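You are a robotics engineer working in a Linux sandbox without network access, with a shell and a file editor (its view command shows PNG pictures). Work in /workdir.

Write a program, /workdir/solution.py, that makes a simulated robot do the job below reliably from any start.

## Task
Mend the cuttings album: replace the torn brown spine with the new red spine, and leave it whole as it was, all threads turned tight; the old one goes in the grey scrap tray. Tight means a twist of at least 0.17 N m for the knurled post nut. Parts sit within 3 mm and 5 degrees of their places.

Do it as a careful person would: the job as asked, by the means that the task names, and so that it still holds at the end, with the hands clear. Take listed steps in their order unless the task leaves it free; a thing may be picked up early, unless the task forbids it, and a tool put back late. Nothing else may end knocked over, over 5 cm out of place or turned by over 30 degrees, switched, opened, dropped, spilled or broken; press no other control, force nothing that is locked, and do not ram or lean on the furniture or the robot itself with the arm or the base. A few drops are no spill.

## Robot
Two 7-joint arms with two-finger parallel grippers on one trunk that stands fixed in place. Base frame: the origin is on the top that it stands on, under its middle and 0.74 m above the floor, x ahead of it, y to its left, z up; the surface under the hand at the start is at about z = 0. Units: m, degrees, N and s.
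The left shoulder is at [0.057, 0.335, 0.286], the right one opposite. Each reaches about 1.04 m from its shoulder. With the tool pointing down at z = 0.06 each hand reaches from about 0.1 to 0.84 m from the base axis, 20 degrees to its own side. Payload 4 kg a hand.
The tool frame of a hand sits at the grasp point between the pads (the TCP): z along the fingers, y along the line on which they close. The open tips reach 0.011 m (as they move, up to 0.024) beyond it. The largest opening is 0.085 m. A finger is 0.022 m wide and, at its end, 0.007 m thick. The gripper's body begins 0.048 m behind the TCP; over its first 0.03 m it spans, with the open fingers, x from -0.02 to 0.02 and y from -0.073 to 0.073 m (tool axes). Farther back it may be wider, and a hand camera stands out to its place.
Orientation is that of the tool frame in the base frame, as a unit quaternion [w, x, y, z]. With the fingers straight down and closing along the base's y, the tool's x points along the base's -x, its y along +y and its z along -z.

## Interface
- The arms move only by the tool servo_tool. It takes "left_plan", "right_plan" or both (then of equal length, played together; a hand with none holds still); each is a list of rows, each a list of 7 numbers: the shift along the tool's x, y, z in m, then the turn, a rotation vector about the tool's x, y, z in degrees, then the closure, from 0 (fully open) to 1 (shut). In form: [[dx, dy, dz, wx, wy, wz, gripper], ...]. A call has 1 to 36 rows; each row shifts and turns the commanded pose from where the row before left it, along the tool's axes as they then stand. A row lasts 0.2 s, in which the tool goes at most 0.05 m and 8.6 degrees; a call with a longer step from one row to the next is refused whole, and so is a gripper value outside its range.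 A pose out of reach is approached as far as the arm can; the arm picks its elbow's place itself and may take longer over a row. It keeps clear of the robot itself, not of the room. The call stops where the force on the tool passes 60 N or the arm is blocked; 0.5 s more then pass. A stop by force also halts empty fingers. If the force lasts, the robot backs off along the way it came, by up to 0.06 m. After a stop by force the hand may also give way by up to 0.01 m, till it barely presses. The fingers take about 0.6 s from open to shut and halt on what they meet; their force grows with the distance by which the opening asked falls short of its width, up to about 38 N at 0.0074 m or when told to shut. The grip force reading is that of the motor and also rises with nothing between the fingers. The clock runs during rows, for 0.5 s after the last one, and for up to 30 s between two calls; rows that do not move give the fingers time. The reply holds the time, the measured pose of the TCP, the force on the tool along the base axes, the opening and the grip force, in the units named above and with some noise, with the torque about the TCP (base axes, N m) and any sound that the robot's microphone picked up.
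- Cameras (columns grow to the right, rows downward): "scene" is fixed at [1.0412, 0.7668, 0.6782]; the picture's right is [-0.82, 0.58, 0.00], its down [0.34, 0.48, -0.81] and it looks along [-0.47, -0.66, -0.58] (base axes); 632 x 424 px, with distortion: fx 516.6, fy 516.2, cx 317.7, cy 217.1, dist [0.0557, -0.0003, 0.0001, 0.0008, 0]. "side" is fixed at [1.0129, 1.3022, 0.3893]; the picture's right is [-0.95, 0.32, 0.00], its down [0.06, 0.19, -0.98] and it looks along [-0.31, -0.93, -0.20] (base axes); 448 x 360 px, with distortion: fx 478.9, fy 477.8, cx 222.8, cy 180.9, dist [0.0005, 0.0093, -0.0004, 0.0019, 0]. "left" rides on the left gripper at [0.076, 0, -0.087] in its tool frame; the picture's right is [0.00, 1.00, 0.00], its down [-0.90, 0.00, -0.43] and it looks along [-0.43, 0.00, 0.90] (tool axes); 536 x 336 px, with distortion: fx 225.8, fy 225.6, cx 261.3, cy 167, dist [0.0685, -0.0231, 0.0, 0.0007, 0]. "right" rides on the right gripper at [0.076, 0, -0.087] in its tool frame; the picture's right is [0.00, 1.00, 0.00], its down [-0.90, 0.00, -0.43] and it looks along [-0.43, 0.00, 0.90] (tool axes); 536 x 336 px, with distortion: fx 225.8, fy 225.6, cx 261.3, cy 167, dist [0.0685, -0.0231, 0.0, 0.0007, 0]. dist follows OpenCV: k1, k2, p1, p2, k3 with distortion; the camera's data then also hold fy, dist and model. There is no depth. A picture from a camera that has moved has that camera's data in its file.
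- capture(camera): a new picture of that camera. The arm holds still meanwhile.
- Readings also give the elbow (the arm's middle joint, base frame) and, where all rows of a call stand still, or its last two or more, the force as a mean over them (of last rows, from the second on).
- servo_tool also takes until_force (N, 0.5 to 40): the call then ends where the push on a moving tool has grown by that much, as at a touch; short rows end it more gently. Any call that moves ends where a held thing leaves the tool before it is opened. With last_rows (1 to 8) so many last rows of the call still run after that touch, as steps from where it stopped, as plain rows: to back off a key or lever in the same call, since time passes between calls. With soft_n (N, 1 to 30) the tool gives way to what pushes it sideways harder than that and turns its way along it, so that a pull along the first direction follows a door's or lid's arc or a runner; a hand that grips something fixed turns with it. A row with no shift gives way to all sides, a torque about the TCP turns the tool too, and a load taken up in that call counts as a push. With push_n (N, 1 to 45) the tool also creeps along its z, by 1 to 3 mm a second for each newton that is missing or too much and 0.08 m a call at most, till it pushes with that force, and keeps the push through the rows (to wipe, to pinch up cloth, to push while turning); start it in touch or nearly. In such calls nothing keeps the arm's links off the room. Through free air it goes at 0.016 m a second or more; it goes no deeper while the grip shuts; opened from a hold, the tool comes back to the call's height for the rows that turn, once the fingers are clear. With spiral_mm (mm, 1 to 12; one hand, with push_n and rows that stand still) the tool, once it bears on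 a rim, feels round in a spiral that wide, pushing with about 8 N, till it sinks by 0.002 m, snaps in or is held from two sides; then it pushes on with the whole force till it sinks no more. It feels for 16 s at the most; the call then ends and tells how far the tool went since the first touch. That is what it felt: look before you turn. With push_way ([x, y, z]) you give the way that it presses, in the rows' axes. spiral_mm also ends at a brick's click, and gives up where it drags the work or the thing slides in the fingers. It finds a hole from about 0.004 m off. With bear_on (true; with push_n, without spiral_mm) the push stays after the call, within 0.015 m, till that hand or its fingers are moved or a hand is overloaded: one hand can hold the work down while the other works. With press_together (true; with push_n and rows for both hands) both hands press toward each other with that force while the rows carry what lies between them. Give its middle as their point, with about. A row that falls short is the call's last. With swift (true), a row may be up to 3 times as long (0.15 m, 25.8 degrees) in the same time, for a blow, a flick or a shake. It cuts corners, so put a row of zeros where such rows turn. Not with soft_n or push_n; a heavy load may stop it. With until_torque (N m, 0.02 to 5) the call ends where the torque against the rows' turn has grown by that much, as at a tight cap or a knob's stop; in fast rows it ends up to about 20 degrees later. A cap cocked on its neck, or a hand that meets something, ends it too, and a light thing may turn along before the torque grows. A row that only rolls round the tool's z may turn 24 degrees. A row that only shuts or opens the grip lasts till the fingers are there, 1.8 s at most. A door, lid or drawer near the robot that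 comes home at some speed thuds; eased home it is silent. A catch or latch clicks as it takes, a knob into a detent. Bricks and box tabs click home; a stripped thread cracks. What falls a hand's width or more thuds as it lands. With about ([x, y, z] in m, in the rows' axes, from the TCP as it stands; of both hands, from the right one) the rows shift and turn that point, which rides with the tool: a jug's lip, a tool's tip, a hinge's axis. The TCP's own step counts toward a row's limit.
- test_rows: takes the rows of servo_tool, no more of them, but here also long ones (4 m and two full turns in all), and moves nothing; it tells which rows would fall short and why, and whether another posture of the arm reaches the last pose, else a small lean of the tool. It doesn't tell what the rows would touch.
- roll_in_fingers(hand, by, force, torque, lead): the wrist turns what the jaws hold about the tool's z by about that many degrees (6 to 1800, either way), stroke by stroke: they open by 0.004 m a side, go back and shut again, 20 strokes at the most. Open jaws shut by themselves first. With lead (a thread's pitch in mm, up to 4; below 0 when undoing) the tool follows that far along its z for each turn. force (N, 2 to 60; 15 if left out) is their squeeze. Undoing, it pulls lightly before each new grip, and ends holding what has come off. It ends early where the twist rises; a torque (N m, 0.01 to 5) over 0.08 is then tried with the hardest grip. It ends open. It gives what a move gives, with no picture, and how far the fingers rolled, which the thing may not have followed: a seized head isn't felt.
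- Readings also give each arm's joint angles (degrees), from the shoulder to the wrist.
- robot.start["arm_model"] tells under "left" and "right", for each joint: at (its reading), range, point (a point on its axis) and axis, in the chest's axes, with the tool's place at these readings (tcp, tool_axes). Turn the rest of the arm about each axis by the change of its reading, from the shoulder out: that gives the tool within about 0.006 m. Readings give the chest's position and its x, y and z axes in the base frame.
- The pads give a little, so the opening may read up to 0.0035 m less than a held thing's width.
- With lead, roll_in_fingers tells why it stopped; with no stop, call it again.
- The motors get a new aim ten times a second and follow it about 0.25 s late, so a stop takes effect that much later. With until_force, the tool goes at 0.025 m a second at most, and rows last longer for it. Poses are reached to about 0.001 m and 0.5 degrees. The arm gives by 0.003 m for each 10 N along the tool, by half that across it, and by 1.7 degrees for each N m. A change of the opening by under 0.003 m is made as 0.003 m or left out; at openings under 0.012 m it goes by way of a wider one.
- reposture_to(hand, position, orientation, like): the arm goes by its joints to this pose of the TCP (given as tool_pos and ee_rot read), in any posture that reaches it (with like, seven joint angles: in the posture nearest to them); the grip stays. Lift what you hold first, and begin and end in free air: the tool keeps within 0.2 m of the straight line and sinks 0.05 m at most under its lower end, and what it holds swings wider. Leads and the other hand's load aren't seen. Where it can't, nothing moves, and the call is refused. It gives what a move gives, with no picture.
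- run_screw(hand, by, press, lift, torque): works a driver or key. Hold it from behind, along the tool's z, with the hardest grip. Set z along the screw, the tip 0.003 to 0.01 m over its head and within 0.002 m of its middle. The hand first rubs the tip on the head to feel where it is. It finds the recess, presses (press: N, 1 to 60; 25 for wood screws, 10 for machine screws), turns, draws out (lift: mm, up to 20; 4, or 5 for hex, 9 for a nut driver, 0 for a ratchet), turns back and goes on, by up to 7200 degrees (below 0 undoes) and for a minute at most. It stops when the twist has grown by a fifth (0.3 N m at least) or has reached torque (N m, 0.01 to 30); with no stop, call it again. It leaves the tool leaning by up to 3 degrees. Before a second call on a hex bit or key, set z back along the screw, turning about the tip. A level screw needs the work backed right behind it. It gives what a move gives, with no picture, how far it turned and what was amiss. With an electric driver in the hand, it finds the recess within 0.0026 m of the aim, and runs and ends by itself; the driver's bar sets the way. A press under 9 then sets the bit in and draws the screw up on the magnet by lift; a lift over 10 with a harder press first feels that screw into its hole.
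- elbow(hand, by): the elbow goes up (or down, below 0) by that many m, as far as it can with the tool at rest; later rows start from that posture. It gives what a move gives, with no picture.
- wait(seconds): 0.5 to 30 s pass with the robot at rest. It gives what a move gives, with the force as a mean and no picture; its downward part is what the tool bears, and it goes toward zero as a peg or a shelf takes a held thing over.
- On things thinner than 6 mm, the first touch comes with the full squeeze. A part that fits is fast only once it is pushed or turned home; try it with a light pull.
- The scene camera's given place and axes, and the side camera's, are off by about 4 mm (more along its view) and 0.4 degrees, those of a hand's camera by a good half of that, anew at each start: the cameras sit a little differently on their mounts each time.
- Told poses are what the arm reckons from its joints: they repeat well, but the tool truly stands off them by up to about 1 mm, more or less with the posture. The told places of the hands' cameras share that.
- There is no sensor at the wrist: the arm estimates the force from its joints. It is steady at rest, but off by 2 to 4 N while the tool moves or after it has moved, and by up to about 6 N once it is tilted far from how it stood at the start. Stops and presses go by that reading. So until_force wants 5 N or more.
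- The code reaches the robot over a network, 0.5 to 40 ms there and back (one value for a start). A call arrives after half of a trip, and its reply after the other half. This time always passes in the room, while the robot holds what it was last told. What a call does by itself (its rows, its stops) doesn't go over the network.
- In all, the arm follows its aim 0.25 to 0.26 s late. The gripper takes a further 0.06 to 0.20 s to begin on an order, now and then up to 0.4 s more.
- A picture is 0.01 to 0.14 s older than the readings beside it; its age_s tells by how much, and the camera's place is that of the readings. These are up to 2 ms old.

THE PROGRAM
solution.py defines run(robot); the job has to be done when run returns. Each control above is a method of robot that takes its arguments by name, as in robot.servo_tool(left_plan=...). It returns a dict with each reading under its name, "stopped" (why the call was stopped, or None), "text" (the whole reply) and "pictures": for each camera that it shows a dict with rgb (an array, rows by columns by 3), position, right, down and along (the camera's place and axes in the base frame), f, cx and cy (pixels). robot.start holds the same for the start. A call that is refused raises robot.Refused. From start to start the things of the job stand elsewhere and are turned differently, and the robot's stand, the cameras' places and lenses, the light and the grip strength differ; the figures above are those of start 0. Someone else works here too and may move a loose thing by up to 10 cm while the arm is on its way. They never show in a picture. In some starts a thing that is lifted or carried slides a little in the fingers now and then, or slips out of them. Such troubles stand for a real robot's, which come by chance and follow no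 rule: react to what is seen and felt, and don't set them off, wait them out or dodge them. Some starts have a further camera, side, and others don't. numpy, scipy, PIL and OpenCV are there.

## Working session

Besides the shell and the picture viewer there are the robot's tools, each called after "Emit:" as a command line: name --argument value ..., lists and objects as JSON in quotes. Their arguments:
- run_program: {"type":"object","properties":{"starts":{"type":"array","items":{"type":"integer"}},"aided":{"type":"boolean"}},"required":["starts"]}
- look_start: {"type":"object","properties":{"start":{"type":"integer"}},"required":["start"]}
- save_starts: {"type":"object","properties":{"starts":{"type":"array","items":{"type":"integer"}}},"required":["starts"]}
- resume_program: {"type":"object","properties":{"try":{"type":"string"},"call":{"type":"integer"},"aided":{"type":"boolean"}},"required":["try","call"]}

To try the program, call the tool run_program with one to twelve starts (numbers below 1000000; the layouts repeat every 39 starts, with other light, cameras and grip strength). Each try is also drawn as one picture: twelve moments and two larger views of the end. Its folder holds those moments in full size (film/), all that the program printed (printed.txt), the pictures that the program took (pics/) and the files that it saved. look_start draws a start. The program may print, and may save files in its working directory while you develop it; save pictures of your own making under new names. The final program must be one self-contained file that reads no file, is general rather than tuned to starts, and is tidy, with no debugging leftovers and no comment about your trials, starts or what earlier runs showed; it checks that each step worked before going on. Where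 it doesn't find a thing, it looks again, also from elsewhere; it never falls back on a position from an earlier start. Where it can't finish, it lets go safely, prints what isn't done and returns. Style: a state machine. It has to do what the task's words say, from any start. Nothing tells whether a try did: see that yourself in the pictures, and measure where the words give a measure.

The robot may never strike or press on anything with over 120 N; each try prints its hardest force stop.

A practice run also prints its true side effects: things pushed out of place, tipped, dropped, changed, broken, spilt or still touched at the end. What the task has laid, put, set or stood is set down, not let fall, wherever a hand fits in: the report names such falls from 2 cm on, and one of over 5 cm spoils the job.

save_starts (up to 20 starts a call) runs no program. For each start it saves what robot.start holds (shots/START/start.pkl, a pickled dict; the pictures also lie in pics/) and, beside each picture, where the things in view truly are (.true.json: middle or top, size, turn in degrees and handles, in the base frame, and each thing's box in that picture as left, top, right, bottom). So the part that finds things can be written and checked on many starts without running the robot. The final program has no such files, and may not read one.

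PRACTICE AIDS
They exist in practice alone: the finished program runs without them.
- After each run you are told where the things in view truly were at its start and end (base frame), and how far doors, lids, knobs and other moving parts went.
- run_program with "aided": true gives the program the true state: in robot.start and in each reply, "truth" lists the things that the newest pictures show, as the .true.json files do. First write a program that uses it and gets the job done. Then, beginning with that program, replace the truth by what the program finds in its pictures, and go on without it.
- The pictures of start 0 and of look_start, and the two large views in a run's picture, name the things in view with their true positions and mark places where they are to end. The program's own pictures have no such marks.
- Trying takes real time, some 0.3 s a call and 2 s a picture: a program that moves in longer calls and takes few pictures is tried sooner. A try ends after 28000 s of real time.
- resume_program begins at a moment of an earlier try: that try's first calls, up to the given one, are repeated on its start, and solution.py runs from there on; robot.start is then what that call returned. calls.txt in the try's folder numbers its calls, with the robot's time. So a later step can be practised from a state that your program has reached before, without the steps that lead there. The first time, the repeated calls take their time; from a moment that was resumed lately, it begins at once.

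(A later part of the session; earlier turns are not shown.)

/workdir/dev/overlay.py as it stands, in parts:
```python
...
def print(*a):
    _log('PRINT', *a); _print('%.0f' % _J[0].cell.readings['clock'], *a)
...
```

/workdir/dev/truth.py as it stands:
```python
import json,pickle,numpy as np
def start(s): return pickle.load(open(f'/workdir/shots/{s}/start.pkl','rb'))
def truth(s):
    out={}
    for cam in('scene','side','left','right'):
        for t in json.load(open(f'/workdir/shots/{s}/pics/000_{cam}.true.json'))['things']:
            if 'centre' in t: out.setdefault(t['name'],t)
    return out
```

```bash
cd /workdir; head -40 runs/017_start62*/moves.txt | cut -c1-200; echo; grep -n "" runs/017_start63*/moves.txt | sed -n '1,4p;30,45p;70,100p' | cut -c1-210
```

```text
4 1.7 servo l n1 | 542.4 25.2 329.4 y0.0 p0.0 r0.0 | e 0.4 0.2 0.6 y0.0 p0.0 r0.0 | J [ 25  39 -18  48  11  94 142] el [0.3  0.23 0.61] F [-0.5, -0.6, -0.9] w85.1 ["left joints allow a turn about the 
5 3.2 servo l n5 | 488.0 167.9 331.0 y11.4 p-0.1 r-0.4 | e -0.1 0.4 -1.0 y0.1 p-0.1 r0.4 | J [  9  21 -17  77   6  83 143] el [0.21 0.31 0.68] F [0.1, -1.2, -0.1] w85.1 ["left joints allow a turn abou
6 4.9 servo l n6 | 417.1 349.2 331.1 y54.3 p-0.2 r-0.1 | e 0.5 1.0 -0.6 y-0.3 p-0.2 r-0.1 | J [ -8   7  -5  95   1  78 128] el [0.11 0.34 0.7 ] F [-0.4, 0.1, 0.2] w85.1 ["left joints allow a turn abou
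7 6.4 servo l n5 | 360.4 499.6 330.8 y89.5 p-0.2 r0.0 | e 0.4 -0.4 -0.8 y0.0 p-0.2 r-0.0 | J [-22   5   8  97  -1  78 121] el [0.09 0.35 0.71] F [0.3, -2.3, -1.5] w85.1 ["left joints allow a turn abou
8 7.7 servo r n4 | 373.6 -268.7 321.4 y-29.0 p-0.1 r-0.3 | e 0.0 0.2 -0.3 y0.0 p0.0 r0.3 | J [116 -24  79 103  24  82 110] el [ 0.14 -0.48  0.67] F [-0.2, -0.6, -0.3] w85.1 ["right joints allow a turn
9 9.1 elbow r n0 | 373.4 -268.7 321.2 y-28.7 p-0.1 r-0.2 | e  | J [110 -12  87 104  13  78 126] el [ 0.1 -0.4  0.7] F [-0.2, 0.0, 0.7] w85.1 ['right hand out of reach, approached as far as the arm can
10 12.2 servo r n9 | 586.5 -109.9 321.9 y-41.1 p0.0 r0.4 | e 2.6 -19.6 -0.8 y-0.6 p0.0 r-0.4 | J [175 -56  92  52  61 108  87] el [ 0.4  -0.35  0.53] F [-0.2, -0.6, 1.1] w85.1 ['right hand out of reac
11 13.1 elbow r n0 | 586.3 -109.8 322.1 y-41.1 p-0.1 r0.3 | e  | J [175 -55  94  52  59 107  88] el [ 0.4  -0.35  0.53] F [-0.6, -0.2, 1.1] w85.1 ['right hand out of reach, approached as far as the ar
12 14.6 servo r n5 | 601.4 -97.7 179.4 y-41.7 p-0.1 r0.0 | e -0.4 -0.6 0.6 y-0.0 p-0.1 r-0.0 | J [173 -65  99  67  64  92  80] el [ 0.44 -0.36  0.47] F [-1.6, -0.9, 0.0] w85.1 ["right joints allow a t
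13 15.9 elbow r n0 | 601.1 -97.5 179.9 y-41.6 p-0.1 r0.1 | e  | J [175 -57 115  67  50  84  87] el [ 0.41 -0.35  0.52] F [-1.3, 0.1, 0.3] w85.1 ['right hand out of reach, approached as far as the arm 
15 17.7 servo r n6 | 601.6 -96.8 180.1 y-82.7 p-0.1 r-0.2 | e 0.4 0.3 -0.2 y0.1 p-0.0 r0.3 | J [176 -57 116  66  49  84  46] el [ 0.41 -0.34  0.52] F [-0.8, 0.7, 0.7] w85.1 ["right joints allow a turn
16 18.5 elbow r n0 | 601.6 -97.1 179.7 y-82.6 p-0.1 r-0.2 | e  | J [175 -57 116  66  50  84  46] el [ 0.41 -0.34  0.52] F [-0.9, 0.7, 0.6] w85.1 ['right hand out of reach, approached as far as the arm
17 20.0 servo r n5 | 601.5 -97.5 180.1 y-116.8 p0.2 r-0.0 | e -0.4 0.2 -0.2 y0.1 p0.2 r0.0 | J [175 -57 116  66  49  83  12] el [ 0.41 -0.34  0.52] F [-0.9, -0.9, 0.4] w85.1 ["right joints allow a tur
18 20.8 elbow r n0 | 601.4 -97.4 180.0 y-116.8 p0.2 r-0.0 | e  | J [175 -57 116  66  49  83  12] el [ 0.41 -0.34  0.52] F [-1.1, -0.6, 0.6] w85.1 ['right hand out of reach, approached as far as the ar
19 21.7 servo r n2 | 601.8 -96.5 124.6 y-116.8 p0.0 r0.0 | e 0.6 0.0 0.4 y0.1 p0.0 r0.0 | J [175 -60 118  71  52  77  10] el [ 0.42 -0.35  0.5 ] F [-0.2, -0.1, 1.0] w85.1 ["right joints allow a turn a
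20 22.5 elbow r n0 | 601.6 -96.6 125.1 y-116.8 p0.2 r-0.0 | e  | J [175 -60 118  71  52  77  10] el [ 0.42 -0.35  0.5 ] F [-0.2, -0.1, 1.0] w85.1 ['right hand out of reach, approached as far as the ar
22 23.5 servo r n2 | 602.0 -96.6 170.7 y-116.8 p0.2 r-0.0 | e 0.2 0.4 -0.7 y0.0 p0.0 r0.0 | J [175 -58 116  67  50  82  11] el [ 0.41 -0.35  0.52] F [-0.1, -1.1, -0.7] w85.1 ["right joints allow a tur
23 25.3 servo r n6 | 601.0 -97.0 169.9 y-157.5 p-0.1 r-0.0 | e -0.7 -0.1 0.4 y-0.2 p-0.2 r0.0 | J [175 -58 116  67  50  82 -29] el [ 0.41 -0.34  0.52] F [-0.6, -1.1, -0.6] w85.1 ["right joints allow a
24 26.1 elbow r n0 | 600.8 -97.4 170.2 y-157.5 p-0.1 r-0.0 | e  | J [175 -57 116  67  50  82 -29] el [ 0.41 -0.34  0.52] F [-1.1, -0.6, -0.2] w85.1 ['right hand out of reach, approached as far as the 
25 27.6 servo r n5 | 602.2 -97.0 169.5 y168.3 p0.1 r0.1 | e 0.7 -0.2 0.5 y-0.0 p0.1 r-0.1 | J [175 -58 116  67  50  82 -64] el [ 0.41 -0.34  0.52] F [0.5, -0.2, -0.2] w85.1 ["right joints allow a turn
26 28.4 elbow r n0 | 602.3 -97.1 169.4 y168.4 p0.1 r0.1 | e  | J [175 -58 116  67  50  82 -63] el [ 0.41 -0.34  0.52] F [0.5, -0.2, -0.2] w85.1 ['right hand out of reach, approached as far as the arm 
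28 30.1 servo r n6 | 601.2 -96.6 169.2 y127.0 p0.2 r0.1 | e -0.8 0.2 0.2 y0.4 p0.1 r-0.0 | J [ 175  -57  116   67   50   82 -105] el [ 0.41 -0.34  0.52] F [0.3, 0.3, -0.7] w85.1 ["right joints allow a
29 30.9 elbow r n0 | 601.2 -96.4 169.1 y127.2 p0.3 r0.0 | e  | J [ 175  -58  116   67   50   82 -105] el [ 0.41 -0.34  0.52] F [0.3, 0.4, -0.7] w85.1 ['right hand out of reach, approached as far as th
30 32.5 servo r n5 | 601.5 -97.1 169.4 y93.1 p0.0 r0.0 | e 0.1 0.0 0.0 y0.2 p0.0 r-0.0 | J [ 176  -57  118   67   49   82 -138] el [ 0.41 -0.34  0.52] F [-0.3, -0.3, -0.2] w85.1 ["right joints allow a
31 33.3 elbow r n0 | 601.8 -97.3 169.5 y93.2 p0.0 r0.0 | e  | J [ 176  -57  118   67   49   82 -138] el [ 0.41 -0.34  0.52] F [-0.3, -0.3, -0.3] w85.1 ['right hand out of reach, approached as far as t
32 34.2 servo r n2 | 600.3 -96.7 120.1 y93.3 p0.0 r0.0 | e -0.4 1.2 -0.1 y-0.0 p0.0 r0.0 | J [ 175  -60  119   71   51   76 -140] el [ 0.42 -0.34  0.5 ] F [0.1, -1.0, 2.3] w85.1 ["right joints allow a
33 35.0 elbow r n0 | 600.3 -96.8 120.7 y93.3 p0.0 r0.0 | e  | J [ 175  -60  119   71   51   76 -140] el [ 0.42 -0.35  0.5 ] F [0.1, -0.9, 2.0] w85.1 ['right hand out of reach, approached as far as the
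35 37.2 servo r n6 | 601.2 -99.8 271.0 y93.2 p-0.6 r-0.4 | e 3.0 -0.7 59.0 y0.1 p-0.6 r0.4 | J [ 175  -63   88   56   68  106 -142] el [ 0.43 -0.35  0.48] F [-1.0, 0.2, -0.4] w85.1 ['right hand out of
36 37.9 servo r n1 | 601.1 -99.9 271.1 y93.2 p-0.6 r-0.4 | e 0.1 0.1 -0.1 y0.0 p0.0 r0.0 | J [ 175  -63   88   56   68  106 -142] el [ 0.43 -0.35  0.48] F [-1.0, 0.2, -0.4] w85.1 ["right joints allow 
37 38.6 servo l n1 | 360.3 500.4 329.6 y89.6 p-0.2 r0.1 | e -0.4 -0.3 0.4 y0.4 p-0.2 r-0.1 | J [-22   5   8  97  -1  78 121] el [0.09 0.35 0.71] F [0.1, -1.1, -0.8] w85.1 ["left joints allow a turn ab
38 39.3 servo r n2 | 601.3 -100.2 277.7 y93.2 p-0.6 r-0.4 | e 0.9 0.2 52.3 y0.0 p0.0 r0.0 | J [ 175  -61   90   55   66  105 -141] el [ 0.42 -0.35  0.5 ] F [-1.0, 0.4, -1.2] w85.1 ['right hand out of 
39 40.0 servo r n1 | 601.4 -100.2 277.4 y93.2 p-0.6 r-0.4 | e 0.0 -0.1 0.3 y0.0 p0.0 r0.0 | J [ 175  -61   90   55   66  105 -141] el [ 0.42 -0.35  0.5 ] F [-1.0, 0.4, -1.2] w85.1 ["right joints allow
40 40.7 servo r n2 | 602.2 -101.7 282.4 y92.7 p-1.0 r-0.2 | e 2.0 -0.4 47.6 y0.6 p-0.4 r-0.2 | J [ 175  -61   90   54   65  106 -141] el [ 0.42 -0.35  0.5 ] F [-1.1, 0.3, -0.8] w85.1 ['right hand out 
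41 41.5 servo r n1 | 602.1 -101.7 282.3 y92.7 p-1.0 r-0.2 | e -0.0 0.1 0.1 y0.0 p0.0 r0.0 | J [ 175  -61   90   54   65  106 -141] el [ 0.42 -0.35  0.5 ] F [-1.1, 0.4, -0.7] w85.1 ["right joints allow
42 42.2 servo r n2 | 601.2 -103.1 293.3 y92.7 p-1.1 r-0.5 | e 2.0 1.1 36.7 y-0.0 p-0.2 r0.3 | J [ 175  -57   96   54   59  103 -138] el [ 0.41 -0.35  0.52] F [-1.0, -0.5, 1.0] w85.1 ['right hand out o
43 42.9 servo r n1 | 601.2 -102.9 293.7 y92.7 p-1.1 r-0.5 | e -0.2 -0.0 -0.4 y0.0 p0.0 r0.0 | J [ 175  -57   96   54   59  103 -138] el [ 0.41 -0.35  0.52] F [-0.7, -0.9, 1.0] w85.1 ["right joints all
44 43.6 servo r n1 | 601.7 -103.4 298.0 y92.7 p-1.2 r-0.6 | e 1.2 -0.2 32.0 y-0.0 p-0.1 r0.1 | J [ 176  -57   96   53   59  104 -138] el [ 0.41 -0.35  0.52] F [-0.6, -0.8, -0.4] w85.1 ['right hand out
45 44.3 servo r n1 | 601.6 -103.5 298.0 y92.7 p-1.1 r-0.5 | e 0.1 0.1 -0.0 y0.0 p0.1 r-0.1 | J [ 176  -57   96   53   59  104 -138] el [ 0.41 -0.35  0.52] F [-0.6, -0.8, -0.4] w85.1 ["right joints all
46 45.0 servo r n1 | 602.0 -104.5 302.2 y92.2 p-1.0 r-0.6 | e 1.6 -0.1 27.8 y0.5 p0.1 r0.1 | J [ 176  -57   96   52   59  104 -138] el [ 0.41 -0.34  0.52] F [-0.1, -0.2, -0.5] w85.1 ['right hand out o
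47 45.7 servo r n1 | 602.0 -104.5 302.3 y92.2 p-1.0 r-0.6 | e -0.0 -0.0 -0.1 y0.0 p0.0 r0.0 | J [ 176  -57   96   52   59  104 -138] el [ 0.41 -0.34  0.52] F [-0.3, -0.2, -0.6] w85.1 ["right joints al

1:4 2.0 servo l n2 | 466.9 278.4 330.0 y0.1 p-0.1 r-0.1 | e 0.4 -0.4 -0.0 y-0.0 p0.0 r0.1 | J [136 -45  79  88  45  99 128] el [0.28 0.53 0.59] F [0.4, 1.3, -1.9] w85.2 ["left joints allow a turn about the tool
2:5 3.6 servo l n5 | 467.8 279.6 330.4 y32.9 p-0.2 r0.3 | e -0.9 0.4 -0.4 y-0.0 p-0.1 r-0.3 | J [135 -39  87  88  39  94 101] el [0.25 0.51 0.62] F [-0.5, 0.2, -0.4] w85.2 ["left joints allow a turn about the t
3:6 6.3 elbow l n0 | 467.2 278.8 329.9 y32.7 p-0.2 r0.3 | e  | J [159 -15 147  87   9  80 134] el [0.17 0.35 0.69] F [-0.8, -0.2, -1.5] w85.2 ['left hand out of reach, approached as far as the arm can: row 1']
4:7 7.4 servo l n3 | 435.2 345.3 329.5 y42.1 p0.0 r-0.4 | e -0.2 0.0 0.5 y0.2 p0.1 r0.4 | J [143 -10 143  94   6  78 137] el [0.13 0.36 0.7 ] F [0.2, -0.5, -0.4] w85.2 ["left joints allow a turn about the tool'
30:38 48.5 servo l n6 | 565.5 102.1 180.6 y81.7 p-0.1 r-0.1 | e 0.5 0.0 0.4 y-0.1 p0.0 r0.0 | J [176 -49 125  75  40  75  48] el [0.37 0.34 0.57] F [0.3, 0.5, -0.7] w85.2 ["left joints allow a turn about the to
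31:39 49.4 elbow l n0 | 565.6 102.3 180.6 y81.5 p-0.1 r-0.1 | e  | J [176 -49 125  75  40  75  48] el [0.37 0.34 0.57] F [0.3, 0.5, -0.3] w85.2 ['left hand out of reach, approached as far as the arm can: row 1'
32:40 50.9 servo l n5 | 565.2 103.4 180.7 y116.4 p0.1 r0.4 | e -0.5 -0.1 0.3 y-0.6 p0.1 r-0.4 | J [176 -48 127  75  38  75  15] el [0.37 0.34 0.57] F [-0.5, 0.4, 0.7] w85.2 ["left joints allow a turn about the 
33:41 51.7 elbow l n0 | 565.4 103.5 180.9 y116.2 p0.1 r0.2 | e  | J [176 -48 127  75  38  75  15] el [0.37 0.34 0.57] F [-0.5, 0.4, 0.7] w85.2 ['left hand out of reach, approached as far as the arm can: row 1']
34:42 52.7 servo l n2 | 565.4 102.3 125.1 y115.7 p0.1 r0.2 | e 0.6 0.2 -0.1 y0.1 p0.1 r-0.2 | J [175 -53 127  80  43  69  12] el [0.39 0.34 0.54] F [-0.4, 0.7, -0.5] w85.2 ["left joints allow a turn about the t
35:43 53.5 elbow l n0 | 565.3 102.7 125.4 y115.7 p0.1 r0.2 | e  | J [175 -53 127  80  43  69  12] el [0.39 0.34 0.54] F [-0.7, 0.6, -0.7] w85.2 ['left hand out of reach, approached as far as the arm can: row 1'
36:45 54.5 servo l n2 | 565.2 103.0 169.5 y115.7 p0.2 r0.1 | e -0.3 -0.0 0.5 y0.0 p0.1 r0.1 | J [175 -50 124  76  41  74  13] el [0.38 0.34 0.56] F [-0.4, 1.1, -2.2] w85.2 ["left joints allow a turn about the t
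37:46 56.2 servo l n6 | 565.4 102.6 169.8 y156.9 p0.0 r0.0 | e 0.3 0.3 -0.0 y-0.2 p-0.1 r0.1 | J [176 -49 126  76  40  74 -27] el [0.38 0.34 0.56] F [-0.2, -0.6, -0.4] w85.2 ["left joints allow a turn about the
38:47 57.1 elbow l n0 | 565.4 102.6 169.9 y156.7 p-0.0 r-0.1 | e  | J [176 -49 126  76  40  74 -27] el [0.38 0.34 0.56] F [0.0, -0.4, -0.5] w85.2 ['left hand out of reach, approached as far as the arm can: row 
39:48 58.6 servo l n5 | 565.3 103.2 169.8 y-169.2 p0.1 r0.1 | e 0.0 -0.3 0.2 y0.0 p0.1 r-0.1 | J [175 -49 126  76  40  74 -61] el [0.38 0.34 0.56] F [0.5, 0.2, -2.0] w85.2 ["left joints allow a turn about the t
40:49 59.5 elbow l n0 | 565.4 103.2 169.9 y-169.4 p0.1 r0.1 | e  | J [175 -49 126  76  40  74 -61] el [0.38 0.34 0.56] F [0.5, 0.1, -2.0] w85.2 ['left hand out of reach, approached as far as the arm can: row 1'
41:51 61.2 servo l n6 | 565.6 102.7 170.0 y-128.3 p0.1 r0.0 | e -0.1 0.4 -0.1 y-0.1 p0.1 r0.0 | J [ 175  -50  125   76   40   74 -102] el [0.38 0.34 0.56] F [0.2, -0.9, 0.0] w85.2 ["left joints allow a turn abo
42:52 62.1 elbow l n0 | 565.5 102.7 169.8 y-128.6 p0.1 r0.0 | e  | J [ 175  -50  125   76   40   74 -102] el [0.38 0.34 0.56] F [0.1, -0.7, 0.0] w85.2 ['left hand out of reach, approached as far as the arm can:
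43:53 63.6 servo l n5 | 564.9 103.5 169.9 y-93.7 p0.2 r-0.0 | e 0.6 -0.5 0.0 y-0.5 p0.2 r0.0 | J [ 175  -50  126   76   40   74 -137] el [0.38 0.34 0.56] F [0.0, -0.7, -1.6] w85.2 ["left joints allow a turn abo
44:54 64.5 elbow l n0 | 564.9 103.2 170.1 y-93.9 p0.1 r0.1 | e  | J [ 175  -50  126   76   40   74 -137] el [0.38 0.34 0.56] F [0.1, -1.0, -1.5] w85.2 ['left hand out of reach, approached as far as the arm can:
45:55 65.4 servo l n2 | 565.3 103.2 119.7 y-94.5 p0.1 r-0.1 | e 0.3 -0.0 0.3 y0.3 p0.1 r0.1 | J [ 176  -53  128   80   43   68 -139] el [0.39 0.34 0.54] F [-0.6, 0.5, -0.9] w85.2 ["left joints allow a turn abou
70:83 229.2 servo l n1 | 625.9 200.9 84.3 y-53.5 p0.1 r-0.1 | e 1.1 0.2 0.1 y0.0 p0.1 r0.1 | J [ 167  -58  129   75   46   68 -168] el [0.41 0.4  0.51] F [-0.5, 0.7, -0.7] w37.2 ["left joints allow a turn about
71:84 230.0 servo l n1 | 626.2 199.2 84.5 y-53.5 p0.1 r-0.1 | e -0.4 -0.6 -0.1 y0.0 p0.1 r0.1 | J [ 167  -58  129   75   46   68 -168] el [0.41 0.4  0.51] F [-0.3, 1.6, -1.4] w37.2 ["left joints allow a turn ab
72:85 281.4 roll_ l n0 | 626.5 200.2 90.8 y-53.5 p-0.2 r-0.1 | e  | J [ 166  -58  128   75   46   68 -168] el [0.41 0.4  0.51] F [0.2, 1.3, -1.3] w24.1 ['fingers rolled: -540.0', 'strokes: 4', 'stopped: it has 
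73:86 282.1 servo l n1 | 626.4 200.2 90.7 y-53.5 p-0.2 r-0.1 | e 0.1 -0.1 0.1 y0.0 p0.0 r0.0 | J [ 166  -58  128   75   46   68 -168] el [0.41 0.4  0.51] F [0.2, 1.4, -1.4] w24.1 ["left joints allow a turn abou
74:87 283.2 servo l n3 | 626.3 200.0 96.4 y-53.5 p-0.3 r0.0 | e -0.1 -0.2 -0.6 y0.0 p-0.1 r-0.1 | J [ 166  -58  128   75   46   69 -168] el [0.41 0.4  0.52] F [-1.1, 0.4, -1.6] w24.1 ["left joints allow a turn 
75:88 284.1 servo l n1 | 627.0 199.4 103.5 y-53.5 p-0.2 r-0.1 | e -0.8 0.2 0.3 y-0.0 p-0.2 r0.1 | J [ 166  -57  128   74   45   70 -167] el [0.4  0.4  0.52] F [0.7, 1.3, -1.7] w24.1 ["left joints allow a turn a
76:90 285.7 servo l n5 | 606.2 196.2 103.6 y-90.0 p0.2 r0.0 | e 1.0 -0.4 -0.1 y-0.4 p0.2 r-0.0 | J [ 163  -59  120   79   52   72 -137] el [0.41 0.42 0.51] F [-0.5, 1.3, -0.6] w24.1 ["left joints allow a turn a
77:91 287.5 elbow l n0 | 606.4 195.9 103.9 y-89.8 p0.3 r0.0 | e  | J [ 175  -49  149   78   27   60 -121] el [0.37 0.34 0.57] F [-0.3, 0.6, -0.8] w24.1 ['left hand out of reach, approached as far as the arm can
78:92 289.0 servo l n5 | 586.1 191.6 102.8 y-127.7 p0.1 r-0.1 | e 0.4 -0.3 0.7 y0.5 p-0.1 r0.1 | J [167 -52 132  83  40  63 -95] el [0.38 0.39 0.55] F [-0.6, 0.7, -0.4] w24.1 ["left joints allow a turn about th
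79:93 290.4 elbow l n0 | 586.6 190.7 103.3 y-127.5 p0.1 r-0.1 | e  | J [175 -47 149  83  27  58 -85] el [0.36 0.34 0.58] F [-0.3, 0.8, -0.1] w24.1 ['left hand out of reach, approached as far as the arm can: row
80:94 291.9 servo l n5 | 565.1 187.1 103.2 y-164.3 p0.2 r-0.1 | e -0.5 -0.3 0.3 y0.2 p-0.0 r0.1 | J [167 -50 132  88  40  61 -61] el [0.37 0.38 0.56] F [-0.9, -0.1, -1.0] w24.1 ["left joints allow a turn about 
81:95 293.2 elbow l n0 | 565.1 186.8 103.4 y-164.1 p0.2 r-0.1 | e  | J [175 -44 149  88  27  55 -50] el [0.35 0.34 0.59] F [0.0, 0.3, -0.6] w24.1 ['left hand out of reach, approached as far as the arm can: row 
82:96 294.6 servo l n4 | 549.5 184.3 102.7 y166.4 p0.6 r0.2 | e 0.0 -0.8 0.8 y-0.0 p0.2 r-0.1 | J [167 -47 134  92  39  58 -32] el [0.36 0.38 0.57] F [0.4, 1.1, -1.1] w24.1 ["left joints allow a turn about the 
83:97 295.7 elbow l n0 | 549.0 183.8 102.9 y166.4 p0.6 r0.2 | e  | J [172 -44 143  92  31  54 -26] el [0.35 0.35 0.59] F [0.0, 0.0, -1.7] w24.1 ['left hand out of reach, approached as far as the arm can: row 1'
84:98 297.1 servo l n4 | 533.3 180.2 103.9 y136.8 p0.4 r0.1 | e 0.3 -0.2 -0.4 y0.1 p-0.1 r-0.1 | J [165 -48 128  94  43  59  -7] el [0.36 0.4  0.57] F [0.7, 1.5, -0.4] w24.1 ["left joints allow a turn about the
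85:99 298.4 elbow l n0 | 532.8 180.5 103.8 y136.9 p0.4 r0.1 | e  | J [173 -42 144  94  29  53   4] el [0.34 0.35 0.6 ] F [-1.5, 0.2, -0.8] w24.1 ['left hand out of reach, approached as far as the arm can: row 1
86:100 299.1 servo l n1 | 533.1 180.1 101.4 y136.9 p0.4 r0.1 | e 0.2 -0.0 -0.3 y-0.0 p-0.1 r-0.1 | J [172 -43 143  94  30  53   3] el [0.34 0.35 0.6 ] F [-0.2, 0.4, -0.3] w24.1 ["left joints allow a turn about 
87:101 300.1 elbow l n0 | 533.3 180.0 101.1 y136.9 p0.4 r0.1 | e  | J [175 -42 149  94  26  51   6] el [0.34 0.34 0.6 ] F [-0.2, 1.3, -0.8] w24.1 ['left hand out of reach, approached as far as the arm can: row 
88:102 300.9 servo l n1 | 533.1 180.5 100.7 y136.9 p0.4 r0.2 | e -0.1 -0.3 0.4 y-0.0 p-0.0 r-0.2 | J [174 -42 147  94  27  52   6] el [0.34 0.34 0.6 ] F [0.2, 0.4, -0.7] w24.1 ["left joints allow a turn about t
89:103 301.6 servo l n1 | 533.0 180.3 101.5 y136.9 p0.3 r-0.4 | e -0.0 -0.1 -0.4 y-0.0 p-0.1 r0.4 | J [174 -42 146  95  29  52   4] el [0.34 0.34 0.6 ] F [-0.9, 0.2, -1.1] w24.1 ["left joints allow a turn about
90:104 302.3 servo l n1 | 532.5 179.7 101.5 y136.9 p0.4 r0.1 | e 0.0 0.7 -0.4 y-0.0 p-0.1 r-0.1 | J [173 -42 144  94  30  52   3] el [0.34 0.35 0.6 ] F [-1.3, 1.6, -0.8] w24.1 ["left joints allow a turn about t
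91:105 303.1 servo l n1 | 533.2 180.2 100.7 y136.9 p0.4 r0.2 | e 0.2 -0.1 0.4 y-0.0 p-0.0 r-0.2 | J [171 -44 142  94  32  53   1] el [0.35 0.36 0.59] F [-0.5, 0.1, -1.2] w24.1 ["left joints allow a turn about t
92:107 303.9 servo l n1 | 531.9 182.3 101.0 y136.9 p1.8 r1.1 | e -0.3 -0.3 -0.3 y0.1 p0.1 r-0.1 | J [168 -44 139  96  33  52   1] el [0.34 0.37 0.59] F [-0.9, 0.3, -2.1] w24.1 ["left joints allow a turn about t
93:108 305.1 elbow l n0 | 531.7 182.2 100.8 y136.9 p1.7 r1.1 | e  | J [175 -40 151  96  22  49  10] el [0.33 0.34 0.61] F [0.1, 0.2, -0.2] w24.1 ['left hand out of reach, approached as far as the arm can: row 1
94:109 305.8 servo l n1 | 532.4 181.1 67.2 y136.8 p1.8 r0.9 | e 0.8 0.2 0.2 y0.2 p0.1 r0.2 | J [174 -44 148  97  29  45   5] el [0.35 0.34 0.59] F [-0.4, 0.4, 0.4] w24.1 ["left joints allow a turn about the too
95:110 306.6 elbow l n0 | 532.1 181.5 67.3 y136.8 p1.9 r1.0 | e  | J [174 -44 148  97  29  45   5] el [0.35 0.34 0.59] F [-0.4, 0.4, 0.2] w24.1 ['left hand out of reach, approached as far as the arm can: row 1'
96:111 308.4 servo l n6 | 532.7 182.1 59.0 y136.8 p1.8 r0.9 | e 0.5 -0.6 -2.7 y0.2 p0.1 r0.2 | J [169 -48 139  98  39  48  -4] el [0.37 0.37 0.57] F [-1.2, 0.5, 4.7] w24.1 ["left joints allow a turn about the t
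97:112 309.7 servo l n1 | 532.7 182.4 58.9 y136.9 p1.9 r1.0 | e -0.2 -0.2 0.1 y-0.1 p0.0 r-0.1 | J [169 -48 139  98  39  48  -3] el [0.37 0.37 0.57] F [0.1, 0.4, 0.7] w36.4 ["left joints allow a turn about the 
98:113 311.2 servo l n4 | 532.2 182.4 107.5 y136.9 p1.9 r1.0 | e -0.4 0.3 2.5 y0.0 p0.0 r0.0 | J [165 -46 132  96  38  55  -3] el [0.35 0.39 0.58] F [0.6, 1.2, -0.9] w36.4 ["left joints allow a turn about the t
99:115 312.2 servo l n1 | 532.2 181.7 129.4 y136.9 p1.8 r0.9 | e 0.5 0.5 -0.3 y0.0 p-0.0 r0.1 | J [164 -44 130  94  37  58  -2] el [0.34 0.39 0.59] F [0.4, 0.9, -0.7] w36.4 ["left joints allow a turn about the 
100:116 314.3 servo l n6 | 637.4 87.6 128.5 y126.1 p0.4 r0.6 | e -43.9 11.3 0.6 y-4.1 p0.4 r-0.6 | J [175 -74  96  60  72  93  -1] el [0.46 0.35 0.41] F [-0.1, 0.6, -0.4] w36.4 ['left hand out of reach, approac
```

```bash
cd /workdir; cat dev/mock.py; cat dev/kin.py; cat dev/v1.py; ls runs | tail -60 | tr '\n' ' '
```

```text
exec(open('/workdir/dev/lib.py').read())
import types
class Mock:
    class Refused(Exception): pass
    def __init__(s,n):
        s.n=n; s.t=truth(n); s.start=start(n); s.r=dict(s.start); s.clock=0; s.bad=collections.defaultdict(float); s.turns=0; s.notes=[]
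        s.P={}; s.J={}
        for k in('left','right'):
            w,x,y,z=s.r[k+'_ee_rot']; s.P[k]=frame(s.r[k+'_tool_pos'],Rotation.from_quat([x,y,z,w]).as_matrix()); s.J[k]=s.r[k+'_joint angles'][6]*(1 if k=='left' else -1)
    def arm(s,k): return [a for a in s.job.cell.arms if a.side==k][0]
    def out(s,**kw):
        for k in('left','right'):
            x,y,z,w=Rotation.from_matrix(s.P[k][:3,:3]).as_quat(); s.r[k+'_ee_rot']=[w,x,y,z]; s.r[k+'_tool_pos']=s.P[k][:3,3].tolist()
            if s.J[k] is not None: s.r[k+'_joint angles']=[0]*6+[s.J[k]*(1 if k=='left' else -1)]; s.r[k+'_elbow']=[0.057,.335*(1 if k=='left' else -1),.7]
        return {**s.r,'stopped':None,'clock':s.clock,**kw}
    def note(s,k,v):
        if v>s.bad[k]: s.bad[k]=v; s.bad_at[k]=s.state
    bad_at={}
    def check(s,k):
        a=s.arm(k); P=s.P[k]; tw=a.twist(P); s.J[k]=tw if s.J[k] is None else s.J[k]+wrap(tw-s.J[k])
        st=np.linalg.norm(apply(P,WRIST)-a.shoulder)
        if os.environ.get('V') and st>.73: sys.stdout.write(f'{s.state} {k} {P[:3,3]} {st:.3f} tw {tw:.0f}\n')
        s.note('long',st); s.note('short',1-st); s.note('twist',abs(s.J[k])*(P[2,3]<.29 or s.state!='SURVEY'))
        pts=[[x,y,z] for x in(-.02,.02) for y in(-.073,.073) for z in(-.048,-.09)]+[[.1,y,z] for y in(-.03,.03) for z in(-.065,-.11)]+[[0,y,.02] for y in(-.05,.05)]+[[x,y,z] for x,y in((.05,0),(-.05,0),(0,.05),(0,-.05)) for z in(-.2,-.31)]
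        pts=apply(P,pts)
        if a.load: sh=a.load.shape; pts=np.r_[pts,apply(P@a.load.local,[[x*sh.length/2,y*sh.width/2,z] for x in(-1,0,1) for y in(-1,1) for z in(0,-sh.height)])]
        s.note('wall',-pts[:,1].min()+s.t.get('small linen hamper',{'centre':[0,-.6]})['centre'][1]+0.15)
        s.note('base',0.3-np.linalg.norm(pts[:,:2]-a.other_base,axis=1).min())
        for name in('album leaflet','small linen hamper'):
            if name not in s.t: continue
            t=s.t[name]; F=true_flat(t); L,W,H=t['size']
            if (F[:2,1]@(s.A[:2,3]-F[:2,3]))<0: F=F@spin(Z,180)
            q=apply(inverse(F),pts); d=np.c_[abs(q[:,0])-L/2,abs(q[:,1])-W/2,q[:,2]-max(H,.133)]
            if 'leaf' in name: d=np.c_[d,((q[:,1]-W/2)*H+q[:,2]*W)/np.hypot(H,W)]
            s.note(name[-6:],0.3-d.max(1).min())
    def servo_tool(s,left_plan=None,right_plan=None,**o):
        k='left' if left_plan else 'right'; rows=left_plan or right_plan; assert len(rows)<=36
        for r in rows:
            assert np.linalg.norm(r[:3])<=.05 and np.linalg.norm(r[3:6])<=8.6 and 0<=r[6]<=1,r
            s.P[k]=s.P[k]@frame(r[:3],turn(r[3:6])); s.check(k); s.clock+=.2
        a=s.arm(k); s.r[k+'_grip_width']=max((1-r[6])*.085,a.load.shape.width if a.load else 0); s.clock+=.5
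        return s.out()
    def elbow(s,**k): s.clock+=2; return s.out()
    def roll_in_fingers(s,hand,by,**k):
        s.turns+=1; s.clock+=50; s.r[hand+'_grip_width']=.025; s.r[hand+'_contact_force']=[0,0,0]
        return s.out(**{'fingers rolled':by,'stopped':None if s.turns%3 else 'it has come off' if by<0 else 'rose to the torque'})
class V:
    mount=np.eye(4)
def mock(n):
    R=Mock(n); t=R.t; R.A=true_album(t); T={'album':R.A,'red spine':true_red(t['new red spine']),'scrap tray':true_flat(t['grey scrap tray'])}
    Arm.look=lambda s:V(); Eyes.overview=lambda s:[]; Eyes.sightings=lambda s,th,v,*a:[at_height(shift(*T[th.name][:3,3])@spin(Z,heading(T[th.name]))@shift(y=th.shape.middle),0)]
    Eyes.fit=lambda s,th,v,g,*a,**k:(g,1.0)
    def ident(s,th,v,p): return s.note(th,T[th.name] if th.name in T else th.pose)
    Eyes.identify=ident
    G=globals(); G['patches']=lambda *a:[R.A@shift(0,.086)]; G['fit_edges']=lambda v,s,g,*a:g; G['support']=lambda v,s,p,*a:1.0 if gap(p,R.A)[1]<5 else 0
    def lower(s,place,slack): s.arm.feel(s.tool_for(place)); return True
    Hands.lower=lower
    job=R.job=Job(R)
    def lift(s,part,grasp):
        c=s.choice=CH[0]; d=np.degrees(np.arcsin(abs(grasp[1,2]))); R.notes.append(part.name.split()[0 if 'spine' in part.name else 1][:3]+':'+c[1].side[0]+('%+d'%c[3] if c[3] else '')+('@%d'%round((grasp@shift(z=.022))[0,3]*100) if abs((grasp@shift(z=.022))[0,3])>.01 else '')+('d%.0f'%d if d>1 else '')); return LIFT(s,part,grasp)
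    Hands.lift=lift
    for st in State:
        if st is not State.DONE:
            def wrapd(f=getattr(job,st.name.lower()),st=st): R.state=st.name; return f()
            setattr(job,st.name.lower(),wrapd)
    G['print']=lambda *a:R.notes.append(a[0]) if 'mended' not in a[0] else None
    job.run(); del G['print']
    b=R.bad; print(n,'t%.0f long %.3f short %.3f tw %.0f base %.2f leaf %.2f ham %.2f wall %.2f'%(R.clock,b['long'],1-b['short'],b['twist'],.3-b['base'],.3-b['eaflet'],.3-b['hamper'],.3-b['wall']),' '.join(R.notes),{k:v for k,v in R.bad_at.items() if (k=='long' and b[k]>.7245) or (k=='twist' and b[k]>160) or (k in('eaflet','hamper','base') and b[k]>.275) or (k=='short' and b[k]>.735)} or '')
LIFT=Hands.lift; CH=[None]; PLAN=Hands.plan
def plan(s,part,*a): r=PLAN(s,part,*a); CH[0]=(part,r[0],*r[1]); return r
Hands.plan=plan
for n in (map(int,sys.argv[1:]) if len(sys.argv)>1 else range(39)): mock(n)
import numpy as np
from scipy.spatial.transform import Rotation as Rot
def rodrigues(k,a):
    K=np.array([[0,-k[2],k[1]],[k[2],0,-k[0]],[-k[1],k[0],0]])
    return np.eye(3)+np.sin(a)*K+(1-np.cos(a))*K@K
class Chain:
    def __init__(s,start,h):
        m=start['arm_model'][h]; C=np.array(start['chest axes']).T; o=np.array(start['chest position'])
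        s.at=np.array(m['at']); s.rng=np.array(m['range'])
        s.pt=np.array(m['point'])@C.T+o; ax=np.array(m['axis'])@C.T; s.ax=ax/np.linalg.norm(ax,axis=1)[:,None]
        s.tcp=C@m['tcp']+o; s.R=Rot.from_matrix(C@np.array(m['tool_axes']).T).as_matrix()
    def fk(s,q):
        R=np.eye(3); t=np.zeros(3); P=[];A=[]
        for p,a,d in zip(s.pt,s.ax,np.radians(q-s.at)):
            P.append(R@p+t); A.append(R@a); Q=rodrigues(a,d); t=t+R@(p-Q@p); R=R@Q
        return R@s.tcp+t,R@s.R,np.array(P),np.array(A)
exec(open('/workdir/dev/lib.py').read())
def tool_of(p):
    r=p['read']; s=p['cam']; w,x,y,z=r[s+'_ee_rot']; return frame(r[s+'_tool_pos'],Rotation.from_quat([x,y,z,w]).as_matrix()),r[s+'_grip_width']
def view(p,mount=np.eye(4)):
    v=View(p,mount)
    if p.get('cam') in('left','right'): T,w=tool_of(p); v.hide(T,finger_hulls(w))
    return v
COL=dict(cover=(0,90,0),green=(0,255,0),pale=(255,255,255),grey=(0,0,255),brass=(255,220,0),brown=(150,70,20),red=(255,0,0))
def classes(v):
    im=np.zeros_like(v.rgb)+50
    for k,c in COL.items(): m=v.materials[k][...,None]; im=im*(1-m)+m*np.array(c)
    return im.astype(np.uint8)
def outline(v):
    im=v.rgb.astype(np.uint8).copy(); e=cv2.morphologyEx(v.hidden,cv2.MORPH_GRADIENT,np.ones((2,2)))>0; im[e]=(0,255,255); return im
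def sheet(ims,cols,out,k=1.0):
    ims=[i if isinstance(i,Image.Image) else Image.fromarray(i) for i in ims]
    if k!=1: ims=[i.resize((int(i.width*k),int(i.height*k)),Image.LANCZOS) for i in ims]
    W=max(i.width for i in ims);H=max(i.height for i in ims); M=Image.new('RGB',(W*cols,H*((len(ims)+cols-1)//cols)))
    for j,i in enumerate(ims): M.paste(i,(j%cols*W,j//cols*H))
    M.save(out)
def draw(v,items,k=2,reach=3):
    im=Image.fromarray(v.rgb.astype(np.uint8)).resize((v.size[0]*k,v.size[1]*k),Image.LANCZOS); d=ImageDraw.Draw(im)
    for shape,pose,others in items:
        t=Trace(v,shape,pose,reach,others)
        if not len(t.points): continue
        m,w=t.nearest()
        for p,mm,ww in zip(t.pixels,m,w):
            u=(p+0.5)*k-0.5; c='cyan' if abs(mm)<0.8 and ww>0.15 else 'magenta'
            d.ellipse([u[0]-1,u[1]-1,u[0]+1,u[1]+1],fill=c)
    return im
def ps(P): 
    e=Rotation.from_matrix(P[:3,:3]).as_euler('ZYX',degrees=True); return '%7.2f %7.2f %6.2f  yaw %7.2f pitch %5.2f roll %6.2f'%(*(P[:3,3]*1e3),*e)
def oth(A): return [(BROWN_SPINE,A@shift(z=.04)),(STRIP,A@shift(z=.046)),(BAR,A@shift(z=.054)),(NUT,A@shift(.075,0,.064)),(NUT,A@shift(-.075,0,.064))]
def mount_of(L,s,cam,tags=('cal','album')):
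    V=[view(p) for p in L if p['cam']==cam and p['tag'] in tags]; A0=true_album(truth(s))
    A=fit_edges(V,ALBUM,A0,[.01,.01,0,0,0,3],[12,8,4,3,2,2],oth(A0),[.003,.003,.004,.3,.3,.3]); return V[0].mount,A
005_start6 006_start0 006_start14 006_start2 006_start23 006_start3 006_start4 007_start6 008_start6 009_start6 010_start16 010_start19 010_start29 010_start33 010_start35 010_start36 010_start5 010_start9 011_start22 011_start25 012_start3 012_start4 012_start6 013_start6 014_start4 014_start6 015_start39 015_start41 015_start43 015_start44 015_start48 015_start50 015_start57 015_start61 015_start64 015_start65 015_start69 015_start71 016_start40 016_start42 016_start46 016_start47 016_start49 016_start51 016_start52 016_start53 016_start54 016_start55 016_start56 016_start58 017_start59 017_start60 017_start62 017_start63 017_start66 017_start67 017_start68 017_start70 017_start72 017_start73 
```

```bash
cd /workdir; cat dev/lib.py | head -30; python3 - <<'E'
exec(open('/workdir/dev/lib.py').read())
for n in range(39):
    s=start(n); print(n,np.round(s['left_joint angles']).astype(int),np.round(s['left_tool_pos'],2),np.round(s['right_joint angles']).astype(int),np.round(s['right_tool_pos'],2))
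m=start(0)['arm_model']
for k in m: print(k,m[k]['axis'][0],m[k]['axis'][6],m[k]['tool_axes'])
E
```

```text
import glob,pickle,sys,os
for f in sorted(glob.glob('/workdir/src/*.py')): exec(compile(open(f).read(),f,'exec'))
sys.path.insert(0,'/workdir/dev')
from truth import *
from PIL import Image,ImageDraw
np.set_printoptions(precision=4,suppress=True,linewidth=170)
def log(run): return pickle.load(open(glob.glob(f'/workdir/runs/{run}*/log.pkl')[0],'rb'))
def ortho(v,F,xr,yr,res):
    xs=np.arange(xr[0],xr[1],res); ys=np.arange(yr[1],yr[0],-res)
    P=np.stack([*np.meshgrid(xs,ys),np.zeros((len(ys),len(xs)))],-1)
    return v.sample(v.project(apply(F,P))).clip(0,255).astype(np.uint8)
def ruler(im,xr,yr,res,step=0.01):
    im=Image.fromarray(im); d=ImageDraw.Draw(im)
    for x in np.arange(np.ceil(xr[0]/step)*step,xr[1],step):
        u=(x-xr[0])/res; d.line([(u,0),(u,8)],fill='cyan'); d.text((u+2,8),'%d'%round(x*1e3),fill='cyan')
    for y in np.arange(np.ceil(yr[0]/step)*step,yr[1],step):
        u=(yr[1]-y)/res; d.line([(0,u),(8,u)],fill='cyan'); d.text((10,u-5),'%d'%round(y*1e3),fill='cyan')
    return im
def stack(ims,out,vertical=True):
    ims=[i if isinstance(i,Image.Image) else Image.fromarray(i) for i in ims]
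    W=max(i.width for i in ims) if vertical else sum(i.width for i in ims); H=sum(i.height for i in ims) if vertical else max(i.height for i in ims)
    M=Image.new('RGB',(W,H)); o=0
    for i in ims: M.paste(i,(0,o) if vertical else (o,0)); o+=i.height if vertical else i.width
    M.save(out)
def true_album(t):
    b=t['brass clamp bar']; k=t['green album block']
    p=(np.array(b['centre'])+apply(shift(*k['centre'])@spin(Z,k['yaw']),[0,-0.066,0]))/2
    return shift(*p[:2],0)@spin(Z,k['yaw'])
def true_red(s):
    th=s['tilt'] if s['centre'][2]<0.015 else -s['tilt']
0 [-31  28 -62  87  25  80 147] [0.48 0.26 0.3 ] [  0  21 -38  88  13  76 141] [ 0.44 -0.14  0.3 ]
1 [ -3  19 -40  85  12  81 143] [0.43 0.15 0.33] [-19  31 -52  88  24  74 144] [ 0.5  -0.22  0.25]
2 [-22  27 -54  84  22  80 147] [0.49 0.24 0.3 ] [-38  33 -60  91  30  73 153] [ 0.5  -0.34  0.24]
3 [ 25  12 -17  89   4  80 138] [0.37 0.09 0.33] [118 -42  78 102  41  89 135] [ 0.42 -0.34  0.29]
4 [-35  29 -66  90  27  79 146] [0.47 0.27 0.29] [-10  18 -45  89  13  78 143] [ 0.43 -0.17  0.32]
5 [  33   29   56   84  -24   79 -156] [0.52 0.34 0.28] [ 21  27 -21  82  10  73 138] [ 0.46 -0.06  0.26]
6 [-39  28 -82 100  28  77 132] [0.4  0.23 0.28] [  2  23 -38  90  15  72 138] [ 0.44 -0.13  0.27]
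7 [ -3  20 -39  90  13  74 141] [0.43 0.15 0.29] [-28  33 -66  87  30  80 140] [ 0.49 -0.24  0.28]
8 [ -3  23 -40  95  16  68 139] [0.43 0.15 0.25] [-40  40 -84  91  40  85 133] [ 0.47 -0.28  0.28]
9 [-27  23 -68  91  21  81 136] [0.42 0.19 0.32] [  0  19 -37  83  11  82 143] [ 0.44 -0.14  0.33]
10 [-53  30 -97 101  30  84 131] [0.38 0.26 0.32] [  2  22 -36  91  14  71 139] [ 0.44 -0.13  0.27]
11 [-28  33 -68  85  31  82 139] [0.49 0.24 0.29] [-22  25 -51  82  19  82 151] [ 0.48 -0.25  0.32]
12 [-39  26 -67  90  24  80 150] [0.46 0.29 0.31] [-19  35 -53  82  28  76 144] [ 0.53 -0.23  0.25]
13 [-16  28 -48  84  21  77 147] [0.5  0.22 0.28] [-14  21 -49  97  16  70 141] [ 0.42 -0.18  0.26]
14 [ 20  36 -21  54  12  91 143] [0.54 0.06 0.33] [  27   16   60   86  -14   86 -147] [ 0.44 -0.45  0.35]
15 [  3  24 -36  92  14  69 139] [0.44 0.13 0.25] [-35  38 -80  86  37  87 135] [ 0.48 -0.26  0.3 ]
16 [ -4  15 -33  94   9  74 149] [0.42 0.18 0.3 ] [-10  19 -45  91  14  75 142] [ 0.43 -0.17  0.3 ]
17 [  4  18 -32  79   9  85 144] [0.44 0.14 0.35] [-19  17 -55  86  14  84 144] [ 0.42 -0.19  0.35]
18 [ 49  20   7  89  -2  72 138] [0.38 0.02 0.27] [-44  37 -86  91  37  87 137] [ 0.46 -0.29  0.3 ]
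19 [-38  40 -71  87  38  80 144] [0.51 0.31 0.25] [ 38  16  -6  83   2  81 136] [ 0.37 -0.04  0.33]
20 [  9  25 -31  88  13  71 138] [0.45 0.1  0.26] [-12  21 -48  97  17  69 140] [ 0.43 -0.18  0.26]
21 [-13  27 -44  82  19  79 149] [0.5  0.21 0.3 ] [-28  37 -69  88  35  79 136] [ 0.49 -0.23  0.26]
22 [  18   34   59   85  -29   78 -138] [0.52 0.46 0.25] [ 45  24  -3  86   1  71 132] [0.38 0.01 0.26]
23 [ 22  26 -19  80   8  76 139] [0.46 0.06 0.28] [-44  34 -84  87  34  89 141] [ 0.46 -0.3   0.33]
24 [-16  24 -40  88  16  74 154] [0.48 0.25 0.28] [ 10  24 -30  86  12  74 138] [ 0.45 -0.1   0.27]
25 [-130  -43  -72  102  -41   93 -119] [0.4  0.37 0.29] [ 49  27  -1  82   0  72 130] [0.37 0.04 0.25]
26 [  30   27   52   83  -21   80 -158] [0.52 0.35 0.29] [-11  19 -46  94  14  73 142] [ 0.43 -0.17  0.29]
27 [-10  14 -37  97   9  71 150] [0.41 0.2  0.29] [-18  19 -57  85  16  85 141] [ 0.42 -0.18  0.35]
28 [-14  11 -38  95   7  77 155] [0.41 0.22 0.32] [  8  24 -33  84  13  77 138] [ 0.45 -0.1   0.29]
29 [  3  17 -32  81   9  84 145] [0.44 0.15 0.35] [-36  31 -74  84  29  87 144] [ 0.47 -0.27  0.33]
30 [  7  23 -31  90  12  70 140] [0.44 0.12 0.26] [-45  31 -82  85  31  91 144] [ 0.45 -0.3   0.35]
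31 [ 14  22 -25  80   9  79 141] [0.45 0.1  0.31] [-46  38 -88  91  38  87 137] [ 0.45 -0.3   0.3 ]
32 [ -4  12 -32  87   7  82 152] [0.42 0.19 0.34] [-33  29 -70  80  27  89 145] [ 0.48 -0.26  0.34]
33 [  4  14 -26  84   6  83 150] [0.43 0.17 0.35] [-38  39 -79  94  39  80 134] [ 0.47 -0.27  0.26]
34 [  7  21 -33  82  12  80 140] [0.44 0.12 0.32] [-21  32 -61  81  28  83 140] [ 0.5  -0.21  0.3 ]
35 [ 25  13 -19  85   4  82 136] [0.37 0.07 0.34] [-39  30 -76  84  30  88 144] [ 0.47 -0.28  0.33]
36 [ 13  18 -21  80   6  83 146] [0.44 0.13 0.34] [-32  28 -67  79  25  90 147] [ 0.48 -0.26  0.35]
37 [ 13  25 -26  88  12  70 139] [0.45 0.1  0.25] [-43  40 -82  98  40  79 134] [ 0.46 -0.29  0.25]
38 [  6  28 -46  72  20  88 131] [0.45 0.07 0.34] [-47  43 -89  98  43  83 132] [ 0.45 -0.31  0.26]
left [0.0, 0.0, -1.0] [-0.0001, -0.0002, -1.0] [[-1.0, -0.0005, 0.0001], [-0.0005, 1.0, -0.0002], [-0.0001, -0.0002, -1.0]]
right [0.0, 0.0, 1.0] [-0.0008, -0.0003, 1.0] [[-1.0, 0.0005, -0.0008], [0.0005, 1.0, 0.0003], [0.0008, 0.0003, -1.0]]
```

```bash
cd /workdir; python3 - <<'E'
import glob,re,numpy as np
for d in sorted(glob.glob('runs/01[567]*')):
    R={'l':[],'r':[]}
    for l in open(d+'/moves.txt'):
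        p=l.split(); m=re.search(r'J \[(.*?)\]',l); J=np.array(m[1].split(),int); x,y=float(p[6])/1e3,float(p[7])/1e3
        s=p[3]; az=np.degrees(np.arctan2(y-(.335 if s=='l' else -.335),x-.057)); R[s].append((abs(((-1 if s=='l' else 1)*J[0]-az+180)%360-180),abs(J[4]),J[5],abs(J[0])))
    print(d[5:],*['%s first %3d max %3d J5 %3d J6min %3d J1 %3d |'%(s,R[s][0][0],np.max(R[s],0)[0],np.max(R[s],0)[1],np.min(R[s],0)[2],np.max(R[s],0)[3]) for s in 'lr'])
E
```

```text
015_start39 l first  33 max  33 J5  42 J6min  39 J1  51 | r first  29 max  29 J5  26 J6min  74 J1  52 |
015_start41 l first  25 max  27 J5  44 J6min  28 J1  54 | r first  27 max  27 J5  22 J6min  29 J1  48 |
015_start43 l first  29 max  29 J5  44 J6min  16 J1  54 | r first  25 max  28 J5  22 J6min  29 J1  60 |
015_start44 l first  57 max  57 J5  49 J6min  29 J1  56 | r first  22 max  33 J5  23 J6min  73 J1  61 |
015_start48 l first  27 max  43 J5  47 J6min  24 J1  60 | r first  30 max  41 J5  27 J6min  33 J1  72 |
015_start50 l first  26 max  27 J5  32 J6min  26 J1  40 | r first  38 max  38 J5  27 J6min  35 J1  44 |
015_start57 l first  14 max  15 J5  24 J6min  19 J1  46 | r first  47 max  47 J5  35 J6min  31 J1  47 |
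015_start61 l first 120 max 134 J5  42 J6min  25 J1 176 | r first   1 max  50 J5  52 J6min  35 J1 100 |
015_start64 l first  23 max  39 J5  20 J6min  20 J1  31 | r first   2 max  47 J5  46 J6min  40 J1 114 |
015_start65 l first  46 max  46 J5  35 J6min  45 J1  54 | r first  30 max  30 J5  27 J6min  78 J1  43 |
015_start69 l first  13 max  32 J5  38 J6min  34 J1  47 | r first  99 max  99 J5  33 J6min  26 J1 110 |
015_start71 l first  26 max  26 J5  32 J6min  40 J1  42 | r first  37 max  37 J5  33 J6min  36 J1  44 |
016_start40 l first  26 max  27 J5  46 J6min  39 J1  52 | r first  43 max  43 J5  30 J6min  38 J1  53 |
016_start42 l first  14 max  17 J5  28 J6min  32 J1  48 | r first  51 max  51 J5  38 J6min  26 J1  57 |
016_start46 l first  22 max  30 J5  48 J6min  33 J1  56 | r first  39 max  39 J5  26 J6min  28 J1  62 |
016_start47 l first  28 max  30 J5  35 J6min  38 J1  49 | r first  36 max  36 J5  38 J6min  31 J1  50 |
016_start49 l first  43 max  43 J5  48 J6min  33 J1  55 | r first  23 max  31 J5  24 J6min  36 J1  64 |
016_start51 l first  40 max  40 J5  40 J6min  37 J1  50 | r first  31 max  31 J5  25 J6min  77 J1  52 |
016_start52 l first  33 max  33 J5  43 J6min  31 J1  44 | r first  28 max  37 J5  30 J6min  28 J1  50 |
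016_start53 l first  10 max  21 J5  36 J6min  19 J1  60 | r first  38 max  38 J5  48 J6min  29 J1  48 |
016_start54 l first  22 max  29 J5  48 J6min  31 J1  63 | r first  41 max  43 J5  33 J6min  34 J1  64 |
016_start55 l first  31 max  31 J5  40 J6min  17 J1  49 | r first  21 max  23 J5  20 J6min  36 J1  52 |
016_start56 l first  18 max  18 J5  36 J6min  21 J1  52 | r first  29 max  30 J5  25 J6min  29 J1  54 |
016_start58 l first  33 max  40 J5  52 J6min  24 J1  62 | r first  13 max  43 J5  22 J6min  68 J1  68 |
017_start59 l first  27 max  34 J5  38 J6min  36 J1  49 | r first  38 max  38 J5  25 J6min  32 J1  50 |
017_start60 l first  27 max  29 J5  43 J6min  26 J1  51 | r first  36 max  38 J5  32 J6min  -2 J1  51 |
017_start62 l first   7 max  12 J5  11 J6min  78 J1  25 | r first 104 max 153 J5  68 J6min  76 J1 176 |
017_start63 l first 128 max 161 J5  76 J6min  45 J1 176 | r first  12 max  30 J5  22 J6min  78 J1  49 |
017_start66 l first 116 max 157 J5  78 J6min  37 J1 176 | r first  25 max  39 J5  22 J6min  69 J1  55 |
017_start67 l first  17 max  26 J5  37 J6min  10 J1  52 | r first  24 max  24 J5  21 J6min  71 J1  42 |
017_start68 l first  29 max  29 J5  38 J6min   9 J1  61 | r first  47 max  47 J5  24 J6min  21 J1  64 |
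017_start70 l first  11 max  15 J5  30 J6min  50 J1  51 | r first  44 max  44 J5  49 J6min  10 J1  47 |
017_start72 l first  27 max  38 J5  33 J6min  53 J1  56 | r first  27 max  41 J5  46 J6min  38 J1  59 |
017_start73 l first  30 max  35 J5  34 J6min  23 J1  48 | r first  36 max  36 J5  25 J6min  32 J1  50 |
```

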